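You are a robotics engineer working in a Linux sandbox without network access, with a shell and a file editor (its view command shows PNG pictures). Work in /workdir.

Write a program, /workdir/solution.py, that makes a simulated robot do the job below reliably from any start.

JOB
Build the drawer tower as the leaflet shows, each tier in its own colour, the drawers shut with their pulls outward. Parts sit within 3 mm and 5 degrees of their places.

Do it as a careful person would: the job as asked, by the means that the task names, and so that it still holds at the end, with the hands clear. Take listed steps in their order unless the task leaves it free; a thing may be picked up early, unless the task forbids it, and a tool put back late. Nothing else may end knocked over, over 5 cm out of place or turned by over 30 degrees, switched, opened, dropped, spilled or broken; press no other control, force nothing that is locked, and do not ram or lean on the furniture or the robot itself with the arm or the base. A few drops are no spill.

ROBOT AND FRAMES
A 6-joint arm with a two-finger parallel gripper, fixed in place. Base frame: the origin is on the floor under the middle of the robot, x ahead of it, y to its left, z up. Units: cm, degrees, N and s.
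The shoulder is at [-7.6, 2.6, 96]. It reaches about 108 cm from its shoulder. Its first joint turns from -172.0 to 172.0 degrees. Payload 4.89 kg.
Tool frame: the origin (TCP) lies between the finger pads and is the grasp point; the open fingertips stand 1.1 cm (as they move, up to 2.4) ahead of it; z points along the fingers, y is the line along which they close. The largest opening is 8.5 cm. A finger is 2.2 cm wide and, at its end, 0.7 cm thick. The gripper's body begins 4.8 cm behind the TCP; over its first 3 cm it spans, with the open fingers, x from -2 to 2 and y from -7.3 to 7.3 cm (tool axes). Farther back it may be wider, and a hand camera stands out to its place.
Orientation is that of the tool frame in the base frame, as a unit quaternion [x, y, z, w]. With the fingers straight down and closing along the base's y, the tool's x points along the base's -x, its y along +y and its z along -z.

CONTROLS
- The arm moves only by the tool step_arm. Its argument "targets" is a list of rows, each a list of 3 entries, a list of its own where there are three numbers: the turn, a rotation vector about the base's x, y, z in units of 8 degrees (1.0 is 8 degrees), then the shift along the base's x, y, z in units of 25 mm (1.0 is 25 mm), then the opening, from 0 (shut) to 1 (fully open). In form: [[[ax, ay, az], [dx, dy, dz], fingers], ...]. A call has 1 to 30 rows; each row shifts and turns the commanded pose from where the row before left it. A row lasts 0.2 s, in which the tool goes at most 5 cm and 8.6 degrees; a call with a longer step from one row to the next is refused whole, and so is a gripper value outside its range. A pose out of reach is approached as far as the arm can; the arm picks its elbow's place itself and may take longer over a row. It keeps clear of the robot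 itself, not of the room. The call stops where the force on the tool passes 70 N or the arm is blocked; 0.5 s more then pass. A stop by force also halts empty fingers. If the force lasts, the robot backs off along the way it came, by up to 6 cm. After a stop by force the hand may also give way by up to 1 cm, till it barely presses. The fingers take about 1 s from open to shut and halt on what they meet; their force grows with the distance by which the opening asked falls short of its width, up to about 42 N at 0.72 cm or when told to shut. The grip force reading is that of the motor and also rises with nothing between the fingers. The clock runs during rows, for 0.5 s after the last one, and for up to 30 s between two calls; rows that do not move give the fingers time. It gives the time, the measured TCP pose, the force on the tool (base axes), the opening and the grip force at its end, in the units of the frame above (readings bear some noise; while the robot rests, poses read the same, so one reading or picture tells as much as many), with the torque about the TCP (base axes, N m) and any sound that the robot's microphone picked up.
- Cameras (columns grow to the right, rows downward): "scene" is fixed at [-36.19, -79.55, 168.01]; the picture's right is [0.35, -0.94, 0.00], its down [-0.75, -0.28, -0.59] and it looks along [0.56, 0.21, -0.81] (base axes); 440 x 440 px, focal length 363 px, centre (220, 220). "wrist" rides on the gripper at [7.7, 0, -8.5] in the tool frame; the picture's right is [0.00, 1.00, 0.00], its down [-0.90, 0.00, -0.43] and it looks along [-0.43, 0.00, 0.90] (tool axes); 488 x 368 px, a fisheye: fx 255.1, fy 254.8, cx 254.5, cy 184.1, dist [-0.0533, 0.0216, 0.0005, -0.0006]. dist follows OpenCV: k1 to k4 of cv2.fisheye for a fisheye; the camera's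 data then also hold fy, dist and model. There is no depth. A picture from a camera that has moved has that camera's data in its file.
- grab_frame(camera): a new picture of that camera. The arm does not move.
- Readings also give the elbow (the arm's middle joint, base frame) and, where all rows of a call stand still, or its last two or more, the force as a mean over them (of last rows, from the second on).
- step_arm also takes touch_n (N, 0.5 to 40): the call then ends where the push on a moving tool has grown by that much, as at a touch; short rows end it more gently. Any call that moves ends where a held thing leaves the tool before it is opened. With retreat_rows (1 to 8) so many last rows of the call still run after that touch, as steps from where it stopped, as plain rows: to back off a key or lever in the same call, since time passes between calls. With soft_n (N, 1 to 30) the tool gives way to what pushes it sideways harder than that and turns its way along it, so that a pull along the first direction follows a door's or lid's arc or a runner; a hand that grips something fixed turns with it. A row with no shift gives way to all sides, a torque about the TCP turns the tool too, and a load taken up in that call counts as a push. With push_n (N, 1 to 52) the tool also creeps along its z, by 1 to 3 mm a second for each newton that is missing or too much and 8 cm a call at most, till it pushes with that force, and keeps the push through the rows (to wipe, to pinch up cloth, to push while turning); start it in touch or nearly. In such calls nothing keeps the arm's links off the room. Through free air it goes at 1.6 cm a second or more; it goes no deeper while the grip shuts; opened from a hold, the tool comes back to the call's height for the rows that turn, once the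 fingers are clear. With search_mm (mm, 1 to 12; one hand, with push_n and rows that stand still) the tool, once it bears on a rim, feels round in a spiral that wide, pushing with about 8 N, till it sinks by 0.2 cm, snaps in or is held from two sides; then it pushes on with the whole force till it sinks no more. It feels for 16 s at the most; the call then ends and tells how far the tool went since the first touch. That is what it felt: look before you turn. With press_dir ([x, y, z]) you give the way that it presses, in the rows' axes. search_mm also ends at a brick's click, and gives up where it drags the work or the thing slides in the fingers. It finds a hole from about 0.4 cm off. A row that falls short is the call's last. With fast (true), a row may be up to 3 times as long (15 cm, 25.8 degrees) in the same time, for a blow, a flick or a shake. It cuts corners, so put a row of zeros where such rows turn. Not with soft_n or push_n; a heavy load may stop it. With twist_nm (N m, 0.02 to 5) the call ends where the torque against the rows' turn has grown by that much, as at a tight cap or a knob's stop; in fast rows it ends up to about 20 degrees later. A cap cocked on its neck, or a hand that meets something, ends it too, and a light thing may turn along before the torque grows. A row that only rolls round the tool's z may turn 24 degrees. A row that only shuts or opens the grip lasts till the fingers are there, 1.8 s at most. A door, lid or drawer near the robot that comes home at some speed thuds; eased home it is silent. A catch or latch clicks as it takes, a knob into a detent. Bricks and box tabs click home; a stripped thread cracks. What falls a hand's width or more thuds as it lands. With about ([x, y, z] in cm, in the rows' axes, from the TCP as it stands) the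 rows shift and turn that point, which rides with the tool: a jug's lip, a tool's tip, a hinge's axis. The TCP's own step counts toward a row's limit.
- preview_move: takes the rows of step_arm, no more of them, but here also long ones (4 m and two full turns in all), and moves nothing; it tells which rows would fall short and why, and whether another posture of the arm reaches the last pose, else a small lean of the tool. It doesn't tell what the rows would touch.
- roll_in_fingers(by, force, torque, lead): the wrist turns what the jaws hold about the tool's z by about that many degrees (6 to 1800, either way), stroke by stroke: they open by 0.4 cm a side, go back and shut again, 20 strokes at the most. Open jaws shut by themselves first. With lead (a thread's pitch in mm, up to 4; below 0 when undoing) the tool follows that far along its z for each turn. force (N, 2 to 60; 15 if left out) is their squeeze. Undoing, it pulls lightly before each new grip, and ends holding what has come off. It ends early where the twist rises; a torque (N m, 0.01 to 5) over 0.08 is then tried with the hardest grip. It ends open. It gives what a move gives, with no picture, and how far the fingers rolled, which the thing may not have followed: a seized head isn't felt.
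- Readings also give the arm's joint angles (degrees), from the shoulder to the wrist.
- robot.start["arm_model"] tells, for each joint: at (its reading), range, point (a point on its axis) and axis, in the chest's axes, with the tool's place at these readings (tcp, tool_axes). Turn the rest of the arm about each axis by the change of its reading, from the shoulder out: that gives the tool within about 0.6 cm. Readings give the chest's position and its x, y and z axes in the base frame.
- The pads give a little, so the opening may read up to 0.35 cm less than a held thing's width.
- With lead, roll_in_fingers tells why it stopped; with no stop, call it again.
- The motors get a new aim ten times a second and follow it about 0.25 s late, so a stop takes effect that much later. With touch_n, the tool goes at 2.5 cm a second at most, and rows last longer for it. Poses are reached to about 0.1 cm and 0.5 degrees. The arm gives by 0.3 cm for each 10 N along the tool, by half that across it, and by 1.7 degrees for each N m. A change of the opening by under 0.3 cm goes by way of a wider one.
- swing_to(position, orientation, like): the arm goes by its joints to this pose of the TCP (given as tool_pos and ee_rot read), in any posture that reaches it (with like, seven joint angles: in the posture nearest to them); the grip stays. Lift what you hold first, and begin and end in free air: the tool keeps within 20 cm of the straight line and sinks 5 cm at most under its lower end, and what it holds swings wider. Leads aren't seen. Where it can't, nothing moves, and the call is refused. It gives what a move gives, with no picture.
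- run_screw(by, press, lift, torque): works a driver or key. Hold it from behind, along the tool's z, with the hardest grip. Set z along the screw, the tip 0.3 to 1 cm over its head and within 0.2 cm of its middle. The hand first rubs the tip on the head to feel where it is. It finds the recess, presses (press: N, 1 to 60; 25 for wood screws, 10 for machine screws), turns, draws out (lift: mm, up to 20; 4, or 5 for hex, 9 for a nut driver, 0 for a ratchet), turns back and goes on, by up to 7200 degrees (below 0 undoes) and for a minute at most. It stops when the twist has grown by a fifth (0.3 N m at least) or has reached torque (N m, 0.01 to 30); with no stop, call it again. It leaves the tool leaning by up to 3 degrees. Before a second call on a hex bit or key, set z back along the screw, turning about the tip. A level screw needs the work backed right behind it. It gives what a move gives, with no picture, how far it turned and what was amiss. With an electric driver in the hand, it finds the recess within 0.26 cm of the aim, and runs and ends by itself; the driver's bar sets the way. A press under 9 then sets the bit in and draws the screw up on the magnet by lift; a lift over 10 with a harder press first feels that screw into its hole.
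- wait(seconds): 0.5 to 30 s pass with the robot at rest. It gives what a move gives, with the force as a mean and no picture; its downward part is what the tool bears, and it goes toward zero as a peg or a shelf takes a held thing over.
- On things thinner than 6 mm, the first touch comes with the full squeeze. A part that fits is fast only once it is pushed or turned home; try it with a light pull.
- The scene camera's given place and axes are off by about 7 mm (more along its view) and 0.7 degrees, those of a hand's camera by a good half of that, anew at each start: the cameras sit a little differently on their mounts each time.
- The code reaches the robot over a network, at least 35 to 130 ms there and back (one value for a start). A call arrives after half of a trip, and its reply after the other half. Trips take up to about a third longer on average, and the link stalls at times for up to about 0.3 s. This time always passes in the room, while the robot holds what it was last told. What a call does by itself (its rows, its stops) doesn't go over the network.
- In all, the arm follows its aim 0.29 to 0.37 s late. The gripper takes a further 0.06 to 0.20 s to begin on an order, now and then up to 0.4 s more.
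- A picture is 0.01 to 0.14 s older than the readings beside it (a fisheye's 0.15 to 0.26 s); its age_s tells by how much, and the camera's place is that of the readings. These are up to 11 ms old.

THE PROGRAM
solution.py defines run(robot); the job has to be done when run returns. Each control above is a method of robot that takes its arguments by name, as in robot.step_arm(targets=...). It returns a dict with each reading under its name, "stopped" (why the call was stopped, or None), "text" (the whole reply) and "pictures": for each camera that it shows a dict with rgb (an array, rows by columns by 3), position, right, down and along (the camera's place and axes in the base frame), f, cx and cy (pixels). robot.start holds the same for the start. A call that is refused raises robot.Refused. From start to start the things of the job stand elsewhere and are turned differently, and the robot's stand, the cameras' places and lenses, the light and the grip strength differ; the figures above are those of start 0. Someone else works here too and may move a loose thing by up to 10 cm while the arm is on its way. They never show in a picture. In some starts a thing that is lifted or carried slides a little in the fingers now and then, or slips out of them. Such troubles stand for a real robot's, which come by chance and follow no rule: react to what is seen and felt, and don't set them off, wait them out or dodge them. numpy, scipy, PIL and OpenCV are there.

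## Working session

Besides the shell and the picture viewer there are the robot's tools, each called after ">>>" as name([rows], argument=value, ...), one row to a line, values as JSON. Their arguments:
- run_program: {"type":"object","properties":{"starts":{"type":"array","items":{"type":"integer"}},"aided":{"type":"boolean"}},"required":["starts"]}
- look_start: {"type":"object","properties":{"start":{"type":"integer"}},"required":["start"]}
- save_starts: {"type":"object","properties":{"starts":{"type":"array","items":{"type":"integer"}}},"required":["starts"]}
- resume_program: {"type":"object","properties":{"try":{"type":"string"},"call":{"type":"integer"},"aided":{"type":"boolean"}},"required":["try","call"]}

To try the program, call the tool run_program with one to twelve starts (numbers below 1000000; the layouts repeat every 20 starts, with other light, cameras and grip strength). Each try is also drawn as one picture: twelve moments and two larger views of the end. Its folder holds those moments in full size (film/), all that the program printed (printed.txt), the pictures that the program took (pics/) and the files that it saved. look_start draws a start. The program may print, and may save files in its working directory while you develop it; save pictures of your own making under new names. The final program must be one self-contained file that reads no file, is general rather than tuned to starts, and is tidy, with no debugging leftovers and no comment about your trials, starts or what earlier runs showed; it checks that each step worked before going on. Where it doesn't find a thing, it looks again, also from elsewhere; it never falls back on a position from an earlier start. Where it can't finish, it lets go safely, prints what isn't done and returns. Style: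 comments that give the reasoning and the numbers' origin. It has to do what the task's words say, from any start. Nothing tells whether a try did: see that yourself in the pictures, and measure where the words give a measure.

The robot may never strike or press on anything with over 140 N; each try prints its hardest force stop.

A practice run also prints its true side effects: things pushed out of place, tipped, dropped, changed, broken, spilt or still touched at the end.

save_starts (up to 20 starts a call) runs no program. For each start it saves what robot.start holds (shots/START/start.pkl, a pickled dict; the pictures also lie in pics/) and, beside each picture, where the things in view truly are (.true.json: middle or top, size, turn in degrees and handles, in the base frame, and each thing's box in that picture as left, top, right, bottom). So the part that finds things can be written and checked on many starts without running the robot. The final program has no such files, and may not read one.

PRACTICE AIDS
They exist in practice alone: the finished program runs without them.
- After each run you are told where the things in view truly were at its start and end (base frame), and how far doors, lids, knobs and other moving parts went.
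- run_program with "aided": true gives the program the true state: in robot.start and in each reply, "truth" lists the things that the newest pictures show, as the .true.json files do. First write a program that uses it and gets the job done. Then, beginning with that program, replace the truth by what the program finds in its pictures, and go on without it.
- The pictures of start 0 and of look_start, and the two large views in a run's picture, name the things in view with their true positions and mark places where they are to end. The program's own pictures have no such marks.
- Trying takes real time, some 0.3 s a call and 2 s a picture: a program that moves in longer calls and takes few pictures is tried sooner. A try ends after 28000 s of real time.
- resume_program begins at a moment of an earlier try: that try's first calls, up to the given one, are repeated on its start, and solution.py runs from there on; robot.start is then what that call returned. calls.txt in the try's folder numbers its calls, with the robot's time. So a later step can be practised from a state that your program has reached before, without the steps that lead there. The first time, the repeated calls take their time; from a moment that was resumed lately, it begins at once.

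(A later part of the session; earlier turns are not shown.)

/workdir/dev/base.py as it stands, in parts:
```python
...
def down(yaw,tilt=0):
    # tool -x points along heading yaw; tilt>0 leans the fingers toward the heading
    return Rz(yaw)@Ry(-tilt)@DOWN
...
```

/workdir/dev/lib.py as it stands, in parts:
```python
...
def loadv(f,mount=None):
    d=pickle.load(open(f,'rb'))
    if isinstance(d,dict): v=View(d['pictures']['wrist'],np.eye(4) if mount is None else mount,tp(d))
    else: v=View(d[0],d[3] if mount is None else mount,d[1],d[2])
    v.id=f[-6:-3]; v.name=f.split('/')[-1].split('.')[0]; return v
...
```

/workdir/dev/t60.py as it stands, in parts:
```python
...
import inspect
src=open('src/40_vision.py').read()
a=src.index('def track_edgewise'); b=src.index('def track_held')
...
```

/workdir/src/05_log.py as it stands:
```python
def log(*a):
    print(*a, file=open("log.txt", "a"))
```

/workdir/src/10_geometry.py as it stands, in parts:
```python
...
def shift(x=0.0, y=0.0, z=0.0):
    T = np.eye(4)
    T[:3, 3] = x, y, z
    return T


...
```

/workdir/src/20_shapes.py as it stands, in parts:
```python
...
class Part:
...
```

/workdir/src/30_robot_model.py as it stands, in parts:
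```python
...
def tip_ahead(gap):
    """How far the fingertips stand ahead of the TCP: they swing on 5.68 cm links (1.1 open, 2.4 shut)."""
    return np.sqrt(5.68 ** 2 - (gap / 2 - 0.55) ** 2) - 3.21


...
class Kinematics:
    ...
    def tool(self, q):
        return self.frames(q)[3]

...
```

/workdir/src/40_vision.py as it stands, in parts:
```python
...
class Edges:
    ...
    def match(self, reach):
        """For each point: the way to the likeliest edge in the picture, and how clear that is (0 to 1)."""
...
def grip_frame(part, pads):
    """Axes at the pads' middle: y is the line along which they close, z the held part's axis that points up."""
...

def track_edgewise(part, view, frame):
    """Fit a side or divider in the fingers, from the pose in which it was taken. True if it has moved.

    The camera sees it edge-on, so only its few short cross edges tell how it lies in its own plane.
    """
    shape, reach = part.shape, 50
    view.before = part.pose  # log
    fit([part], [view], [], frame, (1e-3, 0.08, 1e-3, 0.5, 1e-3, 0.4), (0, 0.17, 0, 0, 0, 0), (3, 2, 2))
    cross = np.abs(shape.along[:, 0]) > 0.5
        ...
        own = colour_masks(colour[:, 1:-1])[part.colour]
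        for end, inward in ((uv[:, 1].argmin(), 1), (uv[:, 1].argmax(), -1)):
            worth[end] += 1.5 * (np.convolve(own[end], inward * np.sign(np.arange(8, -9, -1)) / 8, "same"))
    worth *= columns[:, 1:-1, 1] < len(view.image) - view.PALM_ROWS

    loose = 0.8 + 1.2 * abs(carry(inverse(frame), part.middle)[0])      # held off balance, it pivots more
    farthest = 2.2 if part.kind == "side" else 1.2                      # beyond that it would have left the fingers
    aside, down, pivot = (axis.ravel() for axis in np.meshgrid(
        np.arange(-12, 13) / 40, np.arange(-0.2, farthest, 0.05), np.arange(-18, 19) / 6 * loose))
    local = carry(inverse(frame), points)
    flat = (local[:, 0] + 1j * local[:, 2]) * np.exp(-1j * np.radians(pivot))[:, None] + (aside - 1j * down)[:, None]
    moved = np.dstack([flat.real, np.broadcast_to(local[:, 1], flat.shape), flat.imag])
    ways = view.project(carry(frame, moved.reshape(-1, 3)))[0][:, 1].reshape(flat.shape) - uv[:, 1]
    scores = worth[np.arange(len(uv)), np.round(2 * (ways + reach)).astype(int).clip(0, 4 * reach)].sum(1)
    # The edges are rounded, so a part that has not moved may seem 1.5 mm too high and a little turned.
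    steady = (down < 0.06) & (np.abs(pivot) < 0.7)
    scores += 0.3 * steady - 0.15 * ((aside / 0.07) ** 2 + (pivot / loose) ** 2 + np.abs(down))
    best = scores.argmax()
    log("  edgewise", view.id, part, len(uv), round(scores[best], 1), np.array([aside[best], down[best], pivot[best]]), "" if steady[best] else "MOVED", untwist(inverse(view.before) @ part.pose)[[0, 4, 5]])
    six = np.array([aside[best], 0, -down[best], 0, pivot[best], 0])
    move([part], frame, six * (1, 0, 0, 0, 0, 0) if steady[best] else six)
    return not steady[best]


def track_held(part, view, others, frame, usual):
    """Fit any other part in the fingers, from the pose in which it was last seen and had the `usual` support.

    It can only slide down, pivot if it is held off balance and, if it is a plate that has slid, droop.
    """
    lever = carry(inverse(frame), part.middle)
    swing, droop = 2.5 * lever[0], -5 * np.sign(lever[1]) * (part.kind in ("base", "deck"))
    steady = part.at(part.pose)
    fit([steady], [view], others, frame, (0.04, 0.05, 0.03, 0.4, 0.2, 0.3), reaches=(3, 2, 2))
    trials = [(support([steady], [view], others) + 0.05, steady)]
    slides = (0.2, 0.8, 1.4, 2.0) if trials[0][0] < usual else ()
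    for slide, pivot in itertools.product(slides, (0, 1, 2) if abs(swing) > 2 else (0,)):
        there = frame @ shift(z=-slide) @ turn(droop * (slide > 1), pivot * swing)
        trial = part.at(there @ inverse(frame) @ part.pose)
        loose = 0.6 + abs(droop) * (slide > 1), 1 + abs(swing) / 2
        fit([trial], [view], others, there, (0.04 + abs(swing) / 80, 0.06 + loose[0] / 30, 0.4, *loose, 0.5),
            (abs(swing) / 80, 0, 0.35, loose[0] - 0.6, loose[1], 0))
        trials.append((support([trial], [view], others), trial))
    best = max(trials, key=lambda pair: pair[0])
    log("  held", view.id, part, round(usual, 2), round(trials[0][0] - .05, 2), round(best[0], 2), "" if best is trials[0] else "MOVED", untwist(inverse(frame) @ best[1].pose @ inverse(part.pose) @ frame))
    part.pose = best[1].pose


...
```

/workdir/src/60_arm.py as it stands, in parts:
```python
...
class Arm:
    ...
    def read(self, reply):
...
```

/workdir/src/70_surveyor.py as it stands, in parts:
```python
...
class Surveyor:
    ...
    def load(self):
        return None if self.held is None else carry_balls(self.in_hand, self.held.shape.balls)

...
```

```bash
cd /workdir; cat > dev/t61.py <<'E'
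exec(open('dev/lib.py').read())
import re
for run in sorted(glob.glob('runs/0[45]*_start*')):
    if not os.path.exists(run+'/log.txt'): continue
    seen=set(); last=None
    for l in open(run+'/log.txt'):
        if l.startswith('  gripped'): last=None
        m=re.match(r'  (held|edgewise) (\d+) (.*)',l)
        if m and 'MOVED' in l and last is None:
            f=run+'/v%03d.pk'%int(m[2])
            if not os.path.exists(f): continue
            d=pickle.load(open(f,'rb'))
            w,gt=d[6]; lean=np.degrees(np.arccos(-gt[2,2]))*np.sign(gt[2,0] or 1)
            print(run[5:],'lean %3.0f'%lean,l.strip()[:120]); last=1
E
python dev/t61.py
```

```text
042_start1004 lean  -0 edgewise 21 pink side 8 3.2 [0.1  0.75 0.65] MOVED [ 0.02 -0.54  0.  ]
042_start1004 lean  -0 edgewise 22 pink side 8 3.9 [0.   0.75 0.41] MOVED [-0.   -0.15 -0.21]
042_start1004 lean  -0 edgewise 24 pink side 8 3.9 [0.05 0.75 0.42] MOVED [-0.01  0.14 -0.08]
042_start1004 lean  -0 edgewise 64 blue side 8 3.6 [0.12 0.65 0.84] MOVED [-0.05 -0.07  0.03]
042_start1004 lean  -0 held 108 pink cup 0.63 0.55 0.63 MOVED [ 0.09 -0.01 -0.04 -0.1  -1.03  0.14]
042_start1006 lean  -0 edgewise 27 pink side 8 5.0 [-0.03  0.45  0.14] MOVED [-0.03 -0.08 -0.  ]
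042_start1006 lean  -0 edgewise 42 yellow divider 3 4.7 [0.07 0.4  0.  ] MOVED [-0.04 -0.12 -0.01]
042_start1006 lean  -0 edgewise 56 white side 8 5.1 [ 0.    0.15 -0.3 ] MOVED [-0.07 -0.03 -0.04]
042_start1006 lean  -0 held 97 white small drawer 0.8 0.3 0.83 MOVED [ 0.01 -0.   -0.48 -0.16 -0.43 -0.21]
042_start1006 lean -10 held 101 white small drawer 0.8 0.72 0.78 MOVED [-0.05 -0.    0.07 -0.11  1.25  0.1 ]
042_start1006 lean -20 held 120 pink cup 0.72 0.38 0.57 MOVED [ 0.03  0.02  0.21 -0.26 -0.72  0.33]
042_start1007 lean  -0 edgewise 38 yellow divider 3 4.4 [ 0.07  0.2  -0.54] MOVED [0.   0.02 0.13]
042_start1007 lean  -0 held 97 blue small drawer 0.71 0.66 0.74 MOVED [ 0.02 -0.03 -0.07 -0.19 -1.11 -0.13]
042_start1007 lean  -0 held 103 blue small drawer 0.74 0.66 0.75 MOVED [ 0.    0.01 -0.04 -0.49 -1.26 -0.07]
042_start1008 lean  -0 edgewise 20 pink side 8 4.4 [ 0.05  0.5  -0.28] MOVED [-0.07 -0.25 -0.1 ]
042_start1009 lean  -0 edgewise 56 white side 8 3.8 [0.12 0.7  0.54] MOVED [-0.04 -0.16 -0.19]
042_start1009 lean  -0 edgewise 66 blue side 8 3.8 [0.03 0.15 0.56] MOVED [-0.02 -0.06 -0.03]
042_start1009 lean -10 held 81 white small drawer 0.77 0.68 0.77 MOVED [ 0.03  0.   -0.07 -0.53 -0.23  0.01]
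042_start1009 lean  -0 held 106 blue small drawer 0.74 0.68 0.82 MOVED [-0.07 -0.02 -0.07  0.4  -0.42 -0.11]
042_start1012 lean  -0 edgewise 25 pink side 8 4.4 [-0.03  0.6  -0.57] MOVED [-0.05 -0.18 -0.01]
042_start1012 lean  -0 held 31 pink wide drawer 0.75 0.53 0.82 MOVED [-0.05 -0.   -0.38 -1.19  0.56 -0.18]
042_start1012 lean  -0 edgewise 63 blue side 8 4.9 [ 0.03  0.6  -0.29] MOVED [-0.05 -0.5   0.21]
042_start1012 lean  10 held 104 pink cup 0.55 0.26 0.57 MOVED [ 0.07 -0.06  0.23  0.05  0.79  0.27]
042_start1013 lean  -0 held 72 blue deck 0.9 0.42 0.94 MOVED [ 0.02  0.03 -0.73 -0.48 -0.75 -0.03]
042_start1013 lean  -0 edgewise 77 blue side 8 4.3 [-0.07  0.15  0.  ] MOVED [ 0.03 -0.36 -0.05]
042_start1013 lean -10 held 105 white small drawer 0.78 0.37 0.85 MOVED [ 0.06 -0.   -0.07 -0.04  5.48  0.02]
042_start1013 lean  -0 held 112 blue small drawer 0.78 0.49 0.87 MOVED [-0.14  0.01 -0.38  0.16  3.08 -0.02]
042_start1013 lean -30 held 129 pink cup 0.39 0.34 0.54 MOVED [-0.02  0.03  0.19 -0.08  2.71 -0.  ]
042_start1017 lean -10 held 78 white small drawer 0.78 0.68 0.81 MOVED [0.03 0.06 0.07 0.02 0.53 0.06]
042_start1017 lean -10 held 87 white small drawer 0.69 0.61 0.68 MOVED [ 0.01  0.   -0.07  0.11 -0.91  0.17]
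042_start1017 lean  -0 held 99 blue small drawer 0.75 0.68 0.75 MOVED [-0.    0.02 -0.06  0.25 -0.93 -0.12]
042_start1019 lean -10 held 92 white small drawer 0.75 0.65 0.71 MOVED [ 0.02 -0.01  0.01  0.1   0.16  0.01]
042_start1022 lean -10 held 78 white small drawer 0.75 0.7 0.76 MOVED [-0.02 -0.02 -0.08 -0.12 -0.63 -0.04]
042_start1022 lean  -0 held 101 blue small drawer 0.78 0.72 0.78 MOVED [ 0.02 -0.02 -0.04  0.07 -0.26  0.01]
042_start1034 lean  -0 edgewise 48 white side 8 4.8 [0.07 0.65 0.14] MOVED [-0.04 -0.36 -0.19]
042_start1034 lean  -0 edgewise 50 white side 8 4.1 [0.05 0.7  1.88] MOVED [-0.1  -0.16 -0.23]
044_start1000 lean  40 edgewise 24 pink side 8 4.1 [0.07 0.05 2.64] MOVED [-0.   -0.12 -0.06]
044_start1000 lean  -0 edgewise 34 yellow divider 3 4.1 [ 0.07  0.55 -0.15] MOVED [ 0.04  0.12 -0.12]
044_start1000 lean  -0 held 71 blue top 0.89 0.5 0.92 MOVED [-0.02 -0.01 -0.15  0.05 -3.61 -0.01]
044_start1000 lean -10 held 83 white small drawer 0.81 0.71 0.85 MOVED [-0.02 -0.03  0.01 -0.07  2.8   0.12]
044_start1000 lean -10 held 99 white small drawer 0.86 0.58 0.88 MOVED [-0.02  0.05 -0.1  -0.06  3.18 -0.11]
044_start1000 lean  -0 held 103 blue small drawer 0.72 0.64 0.79 MOVED [ 0.08  0.   -0.08 -0.31 -1.37  0.08]
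044_start1000 lean  -0 held 112 blue small drawer 0.82 0.48 0.88 MOVED [-0.13 -0.02 -0.38  0.02  6.1  -0.13]
044_start1000 lean  30 held 117 pink cup 0.81 0.62 0.83 MOVED [ 0.   -0.07 -0.01 -0.19  0.11 -0.06]
044_start1005 lean  -0 held 24 pink base 0.91 0.63 0.94 MOVED [-0.04 -0.01 -0.66 -0.13 -0.1  -0.07]
044_start1005 lean  -0 held 51 white deck 0.95 0.49 0.89 MOVED [ 0.01 -0.05 -0.59  0.12 -1.77  0.04]
044_start1005 lean -10 held 97 white small drawer 0.81 0.48 0.84 MOVED [ 0.08  0.02 -0.09 -0.11  3.11 -0.25]
044_start1005 lean  -0 held 108 blue small drawer 0.77 0.33 0.78 MOVED [-0.04 -0.01 -0.36 -0.07 -0.2   0.02]
044_start1011 lean  20 edgewise 37 yellow divider 2 4.6 [-0.03  0.15  0.62] MOVED [-0.05  0.01 -0.17]
044_start1011 lean -10 held 82 white small drawer 0.76 0.66 0.76 MOVED [-0.01  0.   -0.1   0.09 -0.64 -0.1 ]
044_start1015 lean  -0 edgewise 62 blue side 8 4.1 [0.07 0.65 0.45] MOVED [-0.01  0.06 -0.07]
044_start1015 lean  -0 edgewise 63 blue side 8 4.2 [0.05 0.75 0.  ] MOVED [-0.02  0.06 -0.12]
044_start1015 lean  -0 held 103 blue small drawer 0.8 0.71 0.85 MOVED [ 0.04  0.01 -0.13  0.31 -0.62 -0.06]
044_start1015 lean -30 held 107 pink cup 0.9 0.73 0.87 MOVED [-0.03  0.   -0.09 -0.04  1.51 -0.02]
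044_start1018 lean  -0 edgewise 36 yellow divider 3 5.0 [0.1 0.2 0. ] MOVED [-0.01 -0.05  0.09]
044_start1018 lean  -0 held 96 blue small drawer 0.75 0.66 0.72 MOVED [ 0.01  0.01 -0.11 -0.   -1.22 -0.03]
044_start1018 lean  -0 held 102 blue small drawer 0.72 0.67 0.77 MOVED [ 0.04  0.04 -0.11  0.16 -1.88 -0.1 ]
044_start1021 lean -30 edgewise 25 pink side 8 4.4 [ 0.05  0.35 -0.22] MOVED [-0.02 -0.28 -0.08]
044_start1021 lean  -0 edgewise 36 yellow divider 3 4.1 [0.1 0.3 0. ] MOVED [-0.07  0.17 -0.04]
044_start1021 lean  20 edgewise 39 yellow divider 2 4.3 [0.  0.2 0. ] MOVED [-0.04 -0.21 -0.04]
044_start1021 lean  -0 held 45 white deck 0.87 0.62 0.8 MOVED [-0.03  0.02 -0.41  0.29  0.14  0.02]
044_start1021 lean -10 held 92 white small drawer 0.75 0.48 0.86 MOVED [ 0.1  -0.01 -0.12  0.09  3.52 -0.24]
044_start1021 lean  -0 held 98 blue small drawer 0.68 0.54 0.75 MOVED [ 0.12  0.   -0.01 -0.22 -0.7  -0.06]
044_start1023 lean  -0 edgewise 67 blue side 8 3.7 [0.03 0.15 0.29] MOVED [-0.02 -0.13 -0.02]
044_start1023 lean  -0 held 92 blue small drawer 0.67 0.62 0.76 MOVED [-0.03 -0.01 -0.06  0.34 -0.93  0.22]
044_start1026 lean  -0 edgewise 35 yellow divider 3 5.4 [0.03 0.15 0.  ] MOVED [-0.03 -0.23 -0.06]
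044_start1030 lean  -0 edgewise 25 pink side 8 3.3 [0.07 0.5  0.3 ] MOVED [-0.03  0.28 -0.1 ]
044_start1030 lean  -0 edgewise 26 pink side 8 3.7 [0.03 0.8  0.28] MOVED [ 0.01 -0.22 -0.02]
044_start1030 lean  -0 edgewise 28 pink side 8 3.9 [0.   0.75 0.97] MOVED [ 0.02 -0.33 -0.06]
044_start1030 lean  -0 edgewise 30 pink side 8 3.6 [0.03 0.7  0.59] MOVED [ 0.02 -0.27 -0.05]
044_start1030 lean  -0 edgewise 56 white side 8 3.2 [0.03 0.15 0.82] MOVED [ 0.01  0.26 -0.1 ]
044_start1030 lean  -0 edgewise 70 blue side 8 2.9 [0.1  0.5  2.33] MOVED [ 0.04 -0.18 -0.07]
044_start1030 lean  -0 edgewise 72 blue side 8 3.5 [-0.07  0.2   0.  ] MOVED [-0.    0.41 -0.13]
044_start1033 lean  -0 held 20 pink base 0.9 0.67 0.85 MOVED [ 0.01 -0.03 -0.54  0.1  -0.06  0.04]
044_start1033 lean  -0 edgewise 42 yellow divider 3 3.2 [ 0.05  0.2  -0.43] MOVED [ 0.   -0.15 -0.04]
044_start1033 lean  -0 held 49 white deck 0.93 0.74 0.85 MOVED [-0.03 -0.02 -0.02 -0.15 -1.46 -0.02]
044_start1033 lean  -0 edgewise 53 white side 8 3.9 [ 0.05  0.55 -0.27] MOVED [-0.02 -0.06 -0.04]
044_start1033 lean  -0 held 63 blue deck 0.94 0.55 0.97 MOVED [-0.02 -0.04 -0.57 -0.06  1.11 -0.12]
044_start1033 lean -10 held 84 white small drawer 0.74 0.43 0.63 MOVED [ 0.1  -0.   -0.06 -0.21  3.42  0.16]
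044_start1033 lean  -0 held 105 blue small drawer 0.67 0.57 0.62 MOVED [ 0.01 -0.03  0.04 -0.01 -1.35 -0.  ]
044_start1047 lean -10 edgewise 25 pink side 8 4.7 [ 0.07 -0.15 -0.78] MOVED [-0.01 -0.1   0.01]
044_start1047 lean  -0 edgewise 48 white side 8 4.4 [0.15 0.75 0.14] MOVED [-0.   -0.24 -0.07]
044_start1047 lean -10 held 77 white small drawer 0.78 0.72 0.83 MOVED [-0.05 -0.   -0.03  0.33 -0.59 -0.06]
046_start1100 lean  -0 held 45 white deck 0.88 0.6 0.94 MOVED [-0.03 -0.02 -0.58 -0.08 -0.19 -0.03]
046_start1100 lean  -0 edgewise 52 white side 8 5.1 [-0.03  0.2  -0.78] MOVED [-0.04 -0.15 -0.02]
046_start1100 lean  -0 edgewise 67 blue side 8 4.4 [-0.05  0.45 -0.14] MOVED [-0.04 -0.04  0.11]
046_start1100 lean  -0 held 77 blue top 0.94 0.46 0.95 MOVED [-0.06  0.02 -0.17 -0.04 -3.16 -0.03]
046_start1100 lean -30 held 89 white small drawer 0.85 0.4 0.95 MOVED [ 0.01 -0.05 -0.38 -0.22  0.08 -0.11]
046_start1100 lean  -0 held 101 blue small drawer 0.74 0.63 0.84 MOVED [-0.05 -0.02 -0.12 -0.2   3.11  0.06]
046_start1101 lean  -0 edgewise 74 blue side 8 4.2 [ 0.05 -0.2  -0.86] MOVED [-0.02 -0.16  0.01]
046_start1101 lean  -0 edgewise 75 blue side 8 4.4 [0.05 0.7  0.7 ] MOVED [-0.05  0.29 -0.14]
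046_start1101 lean -10 held 112 white small drawer 0.86 0.41 0.76 MOVED [ 0.09 -0.01 -0.14 -0.5   8.98 -0.15]
046_start1101 lean  -0 held 118 blue small drawer 0.76 0.55 0.89 MOVED [ 0.04  0.   -0.04  0.25  3.08 -0.1 ]
046_start1103 lean  -0 held 17 pink base 0.91 0.85 0.92 MOVED [ 0.04 -0.05  0.08 -0.33 -0.11  0.11]
046_start1103 lean -20 held 89 white small drawer 0.76 0.65 0.76 MOVED [ 0.16 -0.05 -0.   -0.17 -0.61 -0.01]
046_start1104 lean  -0 edgewise 34 yellow divider 3 3.6 [0.07 0.2  0.14] MOVED [-0.03  0.06 -0.08]
046_start1104 lean  10 edgewise 37 yellow divider 3 4.8 [-0.1   0.3  -0.66] MOVED [-0.02  0.13 -0.04]
046_start1104 lean  -0 edgewise 61 blue side 8 4.0 [0.05 0.15 0.27] MOVED [-0.02 -0.01 -0.14]
046_start1106 lean -10 held 76 white small drawer 0.76 0.71 0.78 MOVED [-0.02  0.01 -0.04 -0.2  -0.64  0.03]
046_start1108 lean  -0 edgewise 21 pink side 8 4.6 [-0.03  0.25 -0.45] MOVED [-0.04 -0.35  0.09]
046_start1108 lean  -0 held 58 blue deck 0.91 0.58 0.95 MOVED [-0.01 -0.06 -0.35 -0.15  0.04 -0.14]
046_start1108 lean  -0 edgewise 63 blue side 8 3.8 [ 0.  -0.1 -0.7] MOVED [-0.06 -0.21  0.02]
046_start1108 lean  -0 edgewise 68 blue side 8 4.7 [ 0.03  0.35 -0.27] MOVED [-0.05 -0.02 -0.1 ]
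046_start1108 lean -10 held 79 white small drawer 0.73 0.63 0.68 MOVED [ 0.03 -0.02  0.05 -0.68  1.27  0.2 ]
046_start1109 lean  -0 edgewise 42 pink side 8 3.8 [0.07 0.35 0.99] MOVED [0.02 0.36 0.04]
046_start1109 lean  -0 edgewise 43 pink side 8 4.4 [0.05 0.8  0.54] MOVED [ 0.03  0.41 -0.14]
046_start1109 lean -10 edgewise 47 pink side 8 3.1 [-0.05  0.3  -1.39] MOVED [-0.02 -0.25  0.08]
046_start1109 lean  -0 edgewise 60 yellow divider 3 1.5 [ 0.    1.2  -0.95] MOVED [-0.01 -0.03 -0.  ]
046_start1109 lean  -0 edgewise 91 white side 8 3.7 [0.12 0.35 1.03] MOVED [-0.05 -0.44 -0.02]
046_start1109 lean  -0 edgewise 94 white side 8 4.8 [0.03 0.3  0.55] MOVED [-0.05 -0.3  -0.27]
046_start1109 lean  -0 edgewise 110 white side 8 3.9 [0.12 0.35 0.97] MOVED [-0.05 -0.64 -0.13]
046_start1109 lean  -0 edgewise 113 white side 8 4.8 [0.03 0.25 0.41] MOVED [-0.08  0.05  0.08]
046_start1109 lean  -0 edgewise 129 white side 8 3.8 [0.12 0.35 1.11] MOVED [-0.05 -0.39 -0.03]
046_start1109 lean  -0 edgewise 150 blue side 8 3.1 [0.15 0.35 0.99] MOVED [-0.02 -0.27 -0.05]
046_start1109 lean  -0 edgewise 154 blue side 8 3.3 [0.07 0.35 1.28] MOVED [-0.04 -0.46 -0.02]
046_start1109 lean  -0 edgewise 156 blue side 8 4.4 [0.05 0.75 0.27] MOVED [-0.04  0.02 -0.03]
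046_start1109 lean -10 held 217 white small drawer 0.54 0.47 0.59 MOVED [-0.04 -0.02  0.13  0.35  1.49 -0.05]
046_start1109 lean -10 held 267 white small drawer 0.59 0.53 0.65 MOVED [-0.12 -0.03  0.17 -0.15  0.86  0.33]
046_start1109 lean -10 held 384 white small drawer 0.52 0.46 0.64 MOVED [-0.08 -0.02  0.18 -0.32  1.3   0.36]
046_start1110 lean  -0 edgewise 20 pink side 8 3.7 [0.05 0.15 0.43] MOVED [-0.04 -0.2  -0.09]
046_start1110 lean  -0 edgewise 53 white side 8 4.3 [-0.03  0.   -0.8 ] MOVED [ 0.03 -0.26 -0.03]
046_start1110 lean  -0 edgewise 54 white side 8 4.5 [0.05 0.65 1.7 ] MOVED [-0.02  0.17 -0.  ]
046_start1110 lean  -0 held 120 blue small drawer 0.74 0.65 0.83 MOVED [ 0.01  0.01 -0.07  0.4   2.03 -0.04]
046_start1111 lean  -0 edgewise 25 pink side 8 5.0 [-0.03  0.45  0.  ] MOVED [-0.04  0.07 -0.26]
046_start1111 lean  -0 held 58 blue deck 0.93 0.76 0.96 MOVED [-0.05 -0.04 -0.32 -0.23 -0.22 -0.07]
046_start1111 lean  -0 edgewise 63 blue side 8 5.2 [-0.03  0.4  -0.15] MOVED [-0.03  0.04 -0.03]
047_start1102 lean  -0 edgewise 39 yellow divider 3 3.4 [ 0.05  0.2  -0.58] MOVED [-0.04 -0.06  0.05]
047_start1109 lean  -0 edgewise 20 pink side 8 3.5 [0.05 0.15 0.28] MOVED [-0.01  0.06 -0.17]
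047_start1109 lean  -0 edgewise 63 blue side 8 3.7 [0.07 0.15 0.41] MOVED [-0.03 -0.02  0.  ]
047_start1109 lean  -0 edgewise 67 blue side 8 3.6 [0.07 0.15 0.41] MOVED [-0.04  0.01 -0.04]
047_start1113 lean  -0 held 48 pink wide drawer 0.56 0.51 0.59 MOVED [0.09 0.02 0.12 0.55 2.87 0.31]
047_start1113 lean  -0 edgewise 57 yellow divider 3 4.1 [ 0.07  0.2  -0.7 ] MOVED [0.01 0.11 0.06]
047_start1113 lean  -0 held 77 blue deck 0.88 0.68 0.94 MOVED [ 0.01  0.02 -0.46 -0.13  0.05  0.03]
047_start1114 lean -10 held 84 white small drawer 0.82 0.75 0.84 MOVED [ 0.01 -0.01 -0.08  0.11 -0.76  0.04]
047_start1116 lean  -0 held 106 blue small drawer 0.69 0.48 0.79 MOVED [-0.12  0.01 -0.25  0.05  3.99 -0.07]
047_start1116 lean  20 held 111 pink cup 0.85 0.57 0.91 MOVED [-0.02  0.    0.22  0.06 -1.68  0.02]
047_start1117 lean  30 edgewise 31 pink side 8 2.9 [-0.1   0.35 -0.46] MOVED [0.05 0.15 0.05]
047_start1117 lean  -0 edgewise 46 yellow divider 3 3.9 [ 0.07  0.2  -0.58] MOVED [-0.05 -0.15 -0.03]
047_start1117 lean -10 edgewise 69 white side 8 4.9 [ 0.1   0.25 -0.15] MOVED [-0.04 -0.04 -0.13]
047_start1117 lean  -0 held 75 blue deck 0.91 0.57 0.94 MOVED [-0.01 -0.03 -0.55 -0.14 -0.07 -0.03]
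047_start1117 lean  -0 held 90 blue top 0.91 0.4 0.94 MOVED [-0.06 -0.04 -0.24 -0.07 -3.4   0.05]
047_start1117 lean -10 held 137 white small drawer 0.48 0.43 0.49 MOVED [-0.04  0.04  0.04  0.09  0.16 -0.31]
047_start1117 lean  -0 held 146 blue small drawer 0.67 0.6 0.74 MOVED [ 0.04  0.03 -0.03 -0.44 -1.54 -0.13]
047_start1118 lean  -0 held 60 blue deck 0.92 0.51 0.93 MOVED [-0.03  0.02 -0.66 -0.23  0.26  0.01]
047_start1118 lean  -0 edgewise 64 blue side 8 3.6 [0.07 0.15 0.14] MOVED [-0.03 -0.02 -0.06]
047_start1118 lean  -0 edgewise 68 blue side 8 3.6 [-0.03  0.15  0.94] MOVED [-0.04 -0.04 -0.04]
047_start1118 lean  -0 edgewise 70 blue side 8 3.8 [0.1  0.7  0.44] MOVED [-0.02 -0.18 -0.15]
047_start1119 lean -10 held 83 white small drawer 0.7 0.6 0.73 MOVED [-0.04  0.02  0.11 -0.34  1.23 -0.09]
047_start1120 lean  -0 edgewise 66 blue side 8 3.9 [0.03 0.15 0.  ] MOVED [-0.01 -0.1  -0.14]
047_start1120 lean  -0 held 103 blue small drawer 0.7 0.63 0.74 MOVED [ 0.02 -0.06  0.12 -0.06  1.37  0.16]
047_start1121 lean  20 edgewise 43 yellow divider 2 4.8 [0.   0.15 0.  ] MOVED [ 0.01 -0.01 -0.01]
047_start1121 lean -10 held 84 white small drawer 0.73 0.5 0.92 MOVED [-0.01 -0.01 -0.07 -0.24  4.36 -0.33]
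047_start1121 lean  -0 held 89 white small drawer 0.73 0.3 0.8 MOVED [-0.01  0.   -0.38  0.2   0.4  -0.05]
048_start1112 lean -120 held 57 white small drawer 0.66 0.55 0.63 MOVED [-0.02  0.02  0.02  1.04 -1.59 -0.54]
051_start1116 lean -130 held 24 blue small drawer 0.87 0.78 0.9 MOVED [ 0.06 -0.03 -0.07 -0.17 -0.29 -0.19]
051_start1116 lean -140 held 43 blue small drawer 0.94 0.76 0.91 MOVED [ 0.09 -0.   -0.02  0.14  1.68  0.34]
051_start1116 lean -60 held 58 blue small drawer 0.91 0.77 0.92 MOVED [ 0.02 -0.02 -0.02 -0.18  1.45 -0.01]
051_start1116 lean -40 held 89 pink cup 0.77 0.29 0.6 MOVED [-0.   -0.06 -0.29 -0.11 -9.72 -0.05]
051_start1116 lean -60 held 110 blue small drawer 0.8 0.69 0.85 MOVED [ 0.   -0.03 -0.07 -0.4   0.45  0.02]
052_start1119 lean  50 held 68 pink cup 0.31 0.25 0.39 MOVED [ 0.01  0.02 -0.21 -0.01  2.34  0.25]
053_start1116 lean -40 held 29 pink cup 0.78 0.51 0.74 MOVED [ 0.11  0.01  0.16 -0.14 -2.73  0.03]
053_start1116 lean -40 held 45 blue small drawer 0.81 0.76 0.87 MOVED [-0.02  0.03 -0.02  0.08  0.9  -0.14]
053_start1116 lean -40 held 72 pink wide drawer 0.87 0.26 0.81 MOVED [ 0.   -0.   -0.57  0.04 -0.22  0.2 ]
053_start1121 lean  50 held 33 white small drawer 0.87 0.79 0.87 MOVED [ 0.   -0.02  0.03 -0.04 -0.84  0.01]
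053_start1121 lean  40 held 39 blue small drawer 0.86 0.72 0.8 MOVED [-0.07  0.02 -0.03  0.01 -0.89  0.03]
054_start1113 lean  30 held 112 pink cup 0.86 0.52 0.71 MOVED [ 0.03 -0.06 -0.28  0.7  -0.26  0.25]
054_start1115 lean  40 edgewise 28 pink side 8 3.4 [0.   0.15 0.51] MOVED [0.01 0.07 0.2 ]
054_start1115 lean  -0 held 91 white small drawer 0.76 0.71 0.77 MOVED [-0.04 -0.02 -0.   -0.41 -0.36  0.09]
054_start1118 lean  50 edgewise 25 pink side 8 3.7 [-0.05  0.1  -2.78] MOVED [-0.04 -0.18  0.02]
054_start1118 lean  50 edgewise 26 pink side 8 3.6 [-0.17 -0.2  -1.5 ] MOVED [-0.01  0.05 -0.07]
054_start1118 lean  50 edgewise 28 pink side 8 3.5 [-0.12 -0.2  -2.05] MOVED [-0.02  0.13 -0.01]
054_start1118 lean  -0 held 49 white deck 0.88 0.61 0.93 MOVED [-0.03  0.01 -0.54  0.01  0.2   0.06]
054_start1118 lean -10 held 86 white small drawer 0.81 0.32 0.85 MOVED [ 0.04  0.   -0.07 -0.32  3.93  0.58]
054_start1118 lean -10 held 96 white small drawer 0.8 0.7 0.76 MOVED [ 0.04  0.02 -0.06  0.52 -0.55 -0.07]
054_start1118 lean  -0 held 104 blue small drawer 0.82 0.7 0.86 MOVED [ 0.01 -0.   -0.03 -0.41  1.85 -0.24]
054_start1118 lean  10 held 120 pink cup 0.82 0.34 0.56 MOVED [ 0.01 -0.04  0.21  0.12 -1.08 -0.11]
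054_start1120 lean -20 edgewise 21 pink side 8 4.8 [ 0.05 -0.   -0.99] MOVED [-0.   -0.24 -0.25]
054_start1120 lean  -0 held 105 blue small drawer 0.74 0.68 0.74 MOVED [ 0.06  0.01 -0.03 -0.31 -0.48  0.14]
054_start1122 lean -30 edgewise 21 pink side 8 5.2 [ 0.07 -0.    0.88] MOVED [-0.06  0.18 -0.22]
054_start1122 lean  -0 edgewise 51 white side 8 4.1 [0.05 0.2  0.  ] MOVED [-0.01 -0.34 -0.07]
054_start1122 lean -10 edgewise 56 white side 8 5.0 [-0.05 -0.05 -1.07] MOVED [-0.05  0.13 -0.1 ]
054_start1124 lean  -0 edgewise 37 yellow divider 3 3.6 [ 0.12  0.25 -0.43] MOVED [-0.03 -0.07  0.09]
054_start1124 lean  10 edgewise 42 yellow divider 3 3.7 [ 0.03  0.2  -0.31] MOVED [-0.   -0.03  0.05]
054_start1124 lean  -0 held 114 pink cup 0.86 0.73 0.81 MOVED [-0.03  0.03  0.14 -0.35 -0.22  0.17]
054_start1125 lean  -0 edgewise 42 yellow divider 3 5.1 [ 0.03  0.2  -0.27] MOVED [-0.03 -0.1  -0.11]
054_start1125 lean  -0 edgewise 60 white side 8 3.4 [0.05 0.15 0.68] MOVED [-0.   -0.41  0.19]
054_start1125 lean  -0 edgewise 76 blue side 8 4.1 [0.07 0.6  0.41] MOVED [-0.02 -0.02  0.  ]
054_start1125 lean  -0 edgewise 77 blue side 8 3.7 [0.   0.2  0.27] MOVED [-0.02  0.15 -0.08]
054_start1125 lean  -0 edgewise 81 blue side 8 3.9 [0.1  0.7  0.54] MOVED [-0.03  0.1  -0.12]
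054_start1125 lean  -0 edgewise 82 blue side 8 3.2 [0.03 0.9  1.63] MOVED [-0.08  0.32 -0.19]
054_start1126 lean -10 held 84 white small drawer 0.76 0.66 0.73 MOVED [-0.01 -0.01 -0.02  0.38  0.89  0.12]
054_start1126 lean -10 held 95 white small drawer 0.74 0.68 0.75 MOVED [-0.02  0.01 -0.09 -0.02 -0.96 -0.02]
054_start1126 lean  -0 held 109 blue small drawer 0.75 0.67 0.74 MOVED [-0.03  0.01  0.   -0.13 -0.58 -0.02]
054_start1127 lean -10 held 89 white small drawer 0.88 0.52 0.9 MOVED [ 0.06 -0.01 -0.03 -0.39  3.93  0.37]
054_start1127 lean  -0 held 105 blue small drawer 0.79 0.73 0.8 MOVED [ 0.01 -0.01 -0.09 -0.27 -1.21 -0.08]
054_start1128 lean  -0 edgewise 34 yellow divider 3 4.2 [ 0.1   0.15 -0.13] MOVED [-0.06 -0.    0.08]
054_start1128 lean  -0 held 101 blue small drawer 0.67 0.58 0.83 MOVED [-0.08 -0.01 -0.01  0.44 -0.19 -0.19]
055_start1130 lean  -0 edgewise 21 pink side 8 4.0 [0.1  0.7  0.43] MOVED [ 0.02 -0.39 -0.02]
055_start1130 lean  -0 edgewise 22 pink side 8 4.3 [ 0.05  0.7  -0.29] MOVED [ 0.01 -0.32  0.07]
055_start1130 lean  -0 edgewise 24 pink side 8 4.6 [0.   0.65 0.14] MOVED [-0.04  0.02  0.03]
055_start1130 lean  -0 edgewise 57 white side 8 4.6 [ 0.   -0.05 -0.83] MOVED [-0.01  0.03 -0.26]
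055_start1130 lean  -0 held 109 blue small drawer 0.75 0.61 0.7 MOVED [ 0.04 -0.01 -0.05  0.31 -0.71 -0.11]
055_start1131 lean  -0 edgewise 25 pink side 8 4.7 [-0.03  0.45 -0.43] MOVED [-0.02 -0.01 -0.21]
055_start1131 lean  10 edgewise 39 yellow divider 2 4.8 [0.   0.15 0.  ] MOVED [-0.03  0.26 -0.06]
055_start1131 lean  -0 edgewise 53 white side 8 5.0 [0.03 0.4  0.14] MOVED [-0.02  0.04 -0.04]
055_start1131 lean  -0 held 86 blue top 0.87 0.47 0.94 MOVED [-0.04  0.   -0.16 -0.07 -2.92  0.01]
055_start1131 lean  -0 held 107 white small drawer 0.58 0.5 0.55 MOVED [-0.07  0.01  0.24  0.22  3.01 -0.25]
055_start1131 lean  -0 held 118 blue small drawer 0.84 0.79 0.87 MOVED [ 0.04 -0.03 -0.03 -0.24 -0.99 -0.04]
055_start1132 lean  -0 edgewise 38 pink side 8 4.5 [-0.05  0.25 -0.4 ] MOVED [ 0.03 -0.25 -0.09]
055_start1133 lean  -0 held 61 blue deck 0.93 0.76 0.98 MOVED [-0.03 -0.04 -0.24 -0.19 -0.33 -0.18]
055_start1133 lean  -0 held 76 blue top 0.86 0.41 0.91 MOVED [-0.06  0.01 -0.28 -0.17 -3.81 -0.07]
055_start1133 lean  -0 held 88 white small drawer 0.78 0.54 0.64 MOVED [ 0.02  0.02 -0.05 -0.16 -1.51 -0.1 ]
055_start1133 lean  -0 held 98 blue small drawer 0.75 0.66 0.75 MOVED [ 0.03 -0.01 -0.05 -0.03 -1.07 -0.11]
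055_start1135 lean  20 edgewise 38 yellow divider 2 4.6 [0.   0.15 0.59] MOVED [-0.01 -0.03 -0.02]
055_start1135 lean  -0 edgewise 51 white side 8 4.6 [ 0.    0.6  -0.15] MOVED [ 0.01 -0.15 -0.02]
055_start1135 lean  -0 held 63 blue deck 0.87 0.58 0.93 MOVED [-0.01 -0.   -0.28  0.23  0.29  0.1 ]
055_start1135 lean  -0 edgewise 67 blue side 8 5.4 [-0.03  0.45 -0.9 ] MOVED [-0.01  0.09 -0.01]
055_start1135 lean -30 held 113 pink cup 0.82 0.69 0.76 MOVED [ 0.02  0.01 -0.1  -0.01 -0.11  0.05]
055_start1136 lean -10 held 128 pink cup 0.78 0.72 0.82 MOVED [-0.01  0.04  0.06  0.07 -0.32 -0.01]
055_start1137 lean -10 held 81 white small drawer 0.78 0.68 0.73 MOVED [-0.04  0.02 -0.   -0.24 -0.41  0.08]
055_start1138 lean  50 edgewise 30 pink side 7 2.0 [ 0.1  -0.15  1.21] MOVED [-0.02 -0.06  0.1 ]
055_start1138 lean  50 edgewise 36 pink side 7 3.0 [ 0.1  -0.15  1.97] MOVED [ 0.01 -0.01  0.24]
055_start1138 lean  -0 held 116 white small drawer 0.77 0.31 0.68 MOVED [ 0.03  0.01 -0.44 -0.83 -0.6   0.05]
055_start1138 lean  -0 held 135 blue small drawer 0.65 0.44 0.79 MOVED [-0.09 -0.01 -0.25  0.04  4.06 -0.15]
055_start1138 lean  -0 held 139 blue small drawer 0.68 0.62 0.71 MOVED [ 0.02  0.02 -0.1  -0.51 -0.66 -0.06]
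055_start1139 lean  -0 held 22 pink base 0.94 0.21 0.81 MOVED [-0.09  0.05 -2.46  2.09  0.75 -0.28]
055_start1139 lean  -0 edgewise 33 pink side 8 4.3 [ 0.05  0.15 -0.27] MOVED [-0.01 -0.26  0.06]
055_start1139 lean  -0 edgewise 50 yellow divider 3 3.8 [ 0.05  0.5  -0.48] MOVED [-0.01  0.15 -0.02]
055_start1139 lean  -0 edgewise 67 white side 8 5.2 [-0.03  0.35 -0.59] MOVED [ 0.01 -0.25 -0.08]
055_start1139 lean  -0 edgewise 87 blue side 8 4.7 [ 0.05  0.35 -0.57] MOVED [-0.04  0.02  0.09]
055_start1139 lean  -0 held 94 blue top 0.89 0.44 0.95 MOVED [ 0.03  0.01 -0.25  0.04 -4.28  0.  ]
055_start1139 lean  -0 held 100 white small drawer 0.82 0.33 0.82 MOVED [ 0.04 -0.04 -0.61 -0.16 -0.74 -0.04]
055_start1139 lean  -0 held 127 blue small drawer 0.77 0.66 0.87 MOVED [ 0.   -0.01 -0.11 -0.2  -1.31  0.06]
055_start1139 lean  20 held 133 pink cup 0.84 0.77 0.88 MOVED [ 0.04 -0.01  0.15  0.02 -1.84  0.18]
055_start1143 lean  -0 edgewise 51 white side 8 4.1 [-0.03  0.3  -0.15] MOVED [-0.02 -0.31 -0.07]
055_start1143 lean  -0 edgewise 71 blue side 8 5.2 [0.  0.5 0. ] MOVED [-0.05 -0.31 -0.06]
055_start1143 lean -10 held 85 white small drawer 0.8 0.74 0.87 MOVED [-0.06 -0.01 -0.02  0.2  -0.61  0.07]
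055_start1143 lean -10 held 91 white small drawer 0.74 0.63 0.84 MOVED [-0.   -0.02 -0.07 -0.23  1.72  0.23]
055_start1144 lean  -0 edgewise 34 yellow divider 3 4.1 [ 0.1   0.2  -0.54] MOVED [-0.02 -0.03  0.07]
055_start1144 lean  10 edgewise 39 yellow divider 3 3.9 [ 0.    0.25 -0.18] MOVED [-0.06  0.   -0.04]
```

```bash
cd /workdir; cp -r src old/src_055; cat > dev/t62.py <<'E'
exec(open('dev/lib.py').read())
import re
src=open('src/40_vision.py').read()
a=src.index('def track_edgewise'); b=src.index('def track_held')
s=src[a:b].replace('np.arange(-12, 13) / 40','np.arange(-20, 21) / 20').replace('(aside / 0.07) ** 2','np.minimum(18.4,(aside / 0.07) ** 2)')
s=s.replace("    best = scores.argmax()\n","    far=np.abs(aside)>0.3; j=np.where(far,scores,-9).argmax(); return scores[~far].max(), scores[j]+0.15*18.4, aside[j],down[j],pivot[j]\n    best = scores.argmax()\n").replace("steady = (down < 0.06)","steady = (np.abs(aside)<=.3) & (down < 0.06)")
exec(s)
def log(*a): pass
out=[]
for run in sorted(glob.glob('runs/05[45]*_start*'))[int(sys.argv[1])::2]:
    for l in open(run+'/log.txt'):
        m=re.match(r'  edgewise (\d+) (.*)',l)
        if m:
            f=run+'/v%03d.pk'%int(m[1]); d=pickle.load(open(f,'rb')); v=loadv(f)
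            k,c,pose=d[4][-1]; w,gt=d[6]
            p=Part(k,c,pose); pads=v.tool@shift(z=tip_ahead(w)-1)
            r=track_edgewise(p,v,grip_frame(p,pads))
            out.append((r[1]-r[0],run[5:],m[1],k,c,np.round(r,2)))
out.sort(key=lambda o:-o[0])
print(len(out)); n=0
for o in out:
    if '1138' in o[1] and 27<int(o[2])<54: n+=1; continue
    if o[0]>0.25: print(round(o[0],2),*o[1:])
print([round(o[0],1) for o in out if '1138' in o[1] and 27<int(o[2])<54])
E
(python dev/t62.py 0 > /tmp/a0 & python dev/t62.py 1 > /tmp/a1; wait); head -20 /tmp/a0; tail -1 /tmp/a0; head -20 /tmp/a1; tail -1 /tmp/a1
```

```text
220
0.65 055_start1143 52 side white [ 4.49  5.14 -1.   -0.1  -0.44]
0.63 055_start1138 79 side white [ 4.09  4.71 -1.   -0.   -0.88]
0.61 054_start1124 42 divider yellow [3.72 4.33 0.5  0.7  0.  ]
0.58 054_start1122 71 side blue [ 3.45  4.03 -0.75  0.8  -0.53]
0.49 055_start1138 62 divider yellow [3.69 4.18 0.75 0.65 0.41]
0.43 054_start1126 42 divider yellow [3.5  3.93 1.   0.9  0.53]
0.39 054_start1118 73 side blue [ 3.26  3.66 -1.    0.15 -1.51]
0.34 054_start1122 52 side white [3.94 4.28 0.35 0.8  0.15]
0.3 054_start1118 27 side pink [ 3.34  3.64 -0.35  0.3   3.  ]
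0.28 055_start1130 72 side blue [ 4.22  4.5  -1.   -0.1  -0.43]
0.27 055_start1138 67 divider yellow [4.03 4.3  0.65 0.5  0.28]
[np.float64(2.5), np.float64(2.4), np.float64(2.3), np.float64(2.3), np.float64(2.3), np.float64(2.2), np.float64(2.2), np.float64(2.2), np.float64(2.2), np.float64(2.1), np.float64(2.1), np.float64(2.0), np.float64(2.0), np.float64(2.0), np.float64(2.0), np.float64(2.0), np.float64(1.9), np.float64(1.9), np.float64(1.9), np.float64(1.8), np.float64(1.8), np.float64(1.7), np.float64(1.7), np.float64(1.6), np.float64(1.3), np.float64(0.2)]
[np.float64(2.5), np.float64(2.4), np.float64(2.3), np.float64(2.3), np.float64(2.3), np.float64(2.2), np.float64(2.2), np.float64(2.2), np.float64(2.2), np.float64(2.1), np.float64(2.1), np.float64(2.0), np.float64(2.0), np.float64(2.0), np.float64(2.0), np.float64(2.0), np.float64(1.9), np.float64(1.9), np.float64(1.9), np.float64(1.8), np.float64(1.8), np.float64(1.7), np.float64(1.7), np.float64(1.6), np.float64(1.3), np.float64(0.2)]
205
1.0 054_start1129 51 side white [ 3.76  4.77 -1.   -0.05 -0.92]
0.61 054_start1125 65 side white [ 3.2   3.82 -0.95  0.65  0.29]
0.61 055_start1135 52 side white [ 4.03  4.65 -0.9   0.15 -0.42]
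0.58 054_start1125 61 side white [ 3.74  4.32 -0.9   0.7   0.14]
0.52 055_start1139 88 side blue [ 4.33  4.85 -0.95  0.6   0.44]
0.39 054_start1115 25 side pink [ 3.85  4.25  0.35 -0.    0.  ]
0.39 054_start1123 39 divider yellow [4.7  5.09 0.35 0.25 0.  ]
0.35 055_start1144 74 side blue [ 4.02  4.37  0.35  0.85 -0.14]
0.35 055_start1133 51 side white [ 3.96  4.31 -0.9  -0.05  0.3 ]
0.3 055_start1144 39 divider yellow [3.95 4.25 0.5  0.7  0.73]
0.29 055_start1144 24 side pink [4.06 4.35 0.35 0.8  1.47]
0.28 055_start1135 68 side blue [ 4.48  4.76 -1.   -0.15  0.71]
0.27 054_start1127 57 side white [ 3.82  4.1  -1.   -0.1  -0.8 ]
0.27 054_start1125 82 side blue [ 3.12  3.4  -0.9   0.3   0.15]
[]
[]
```

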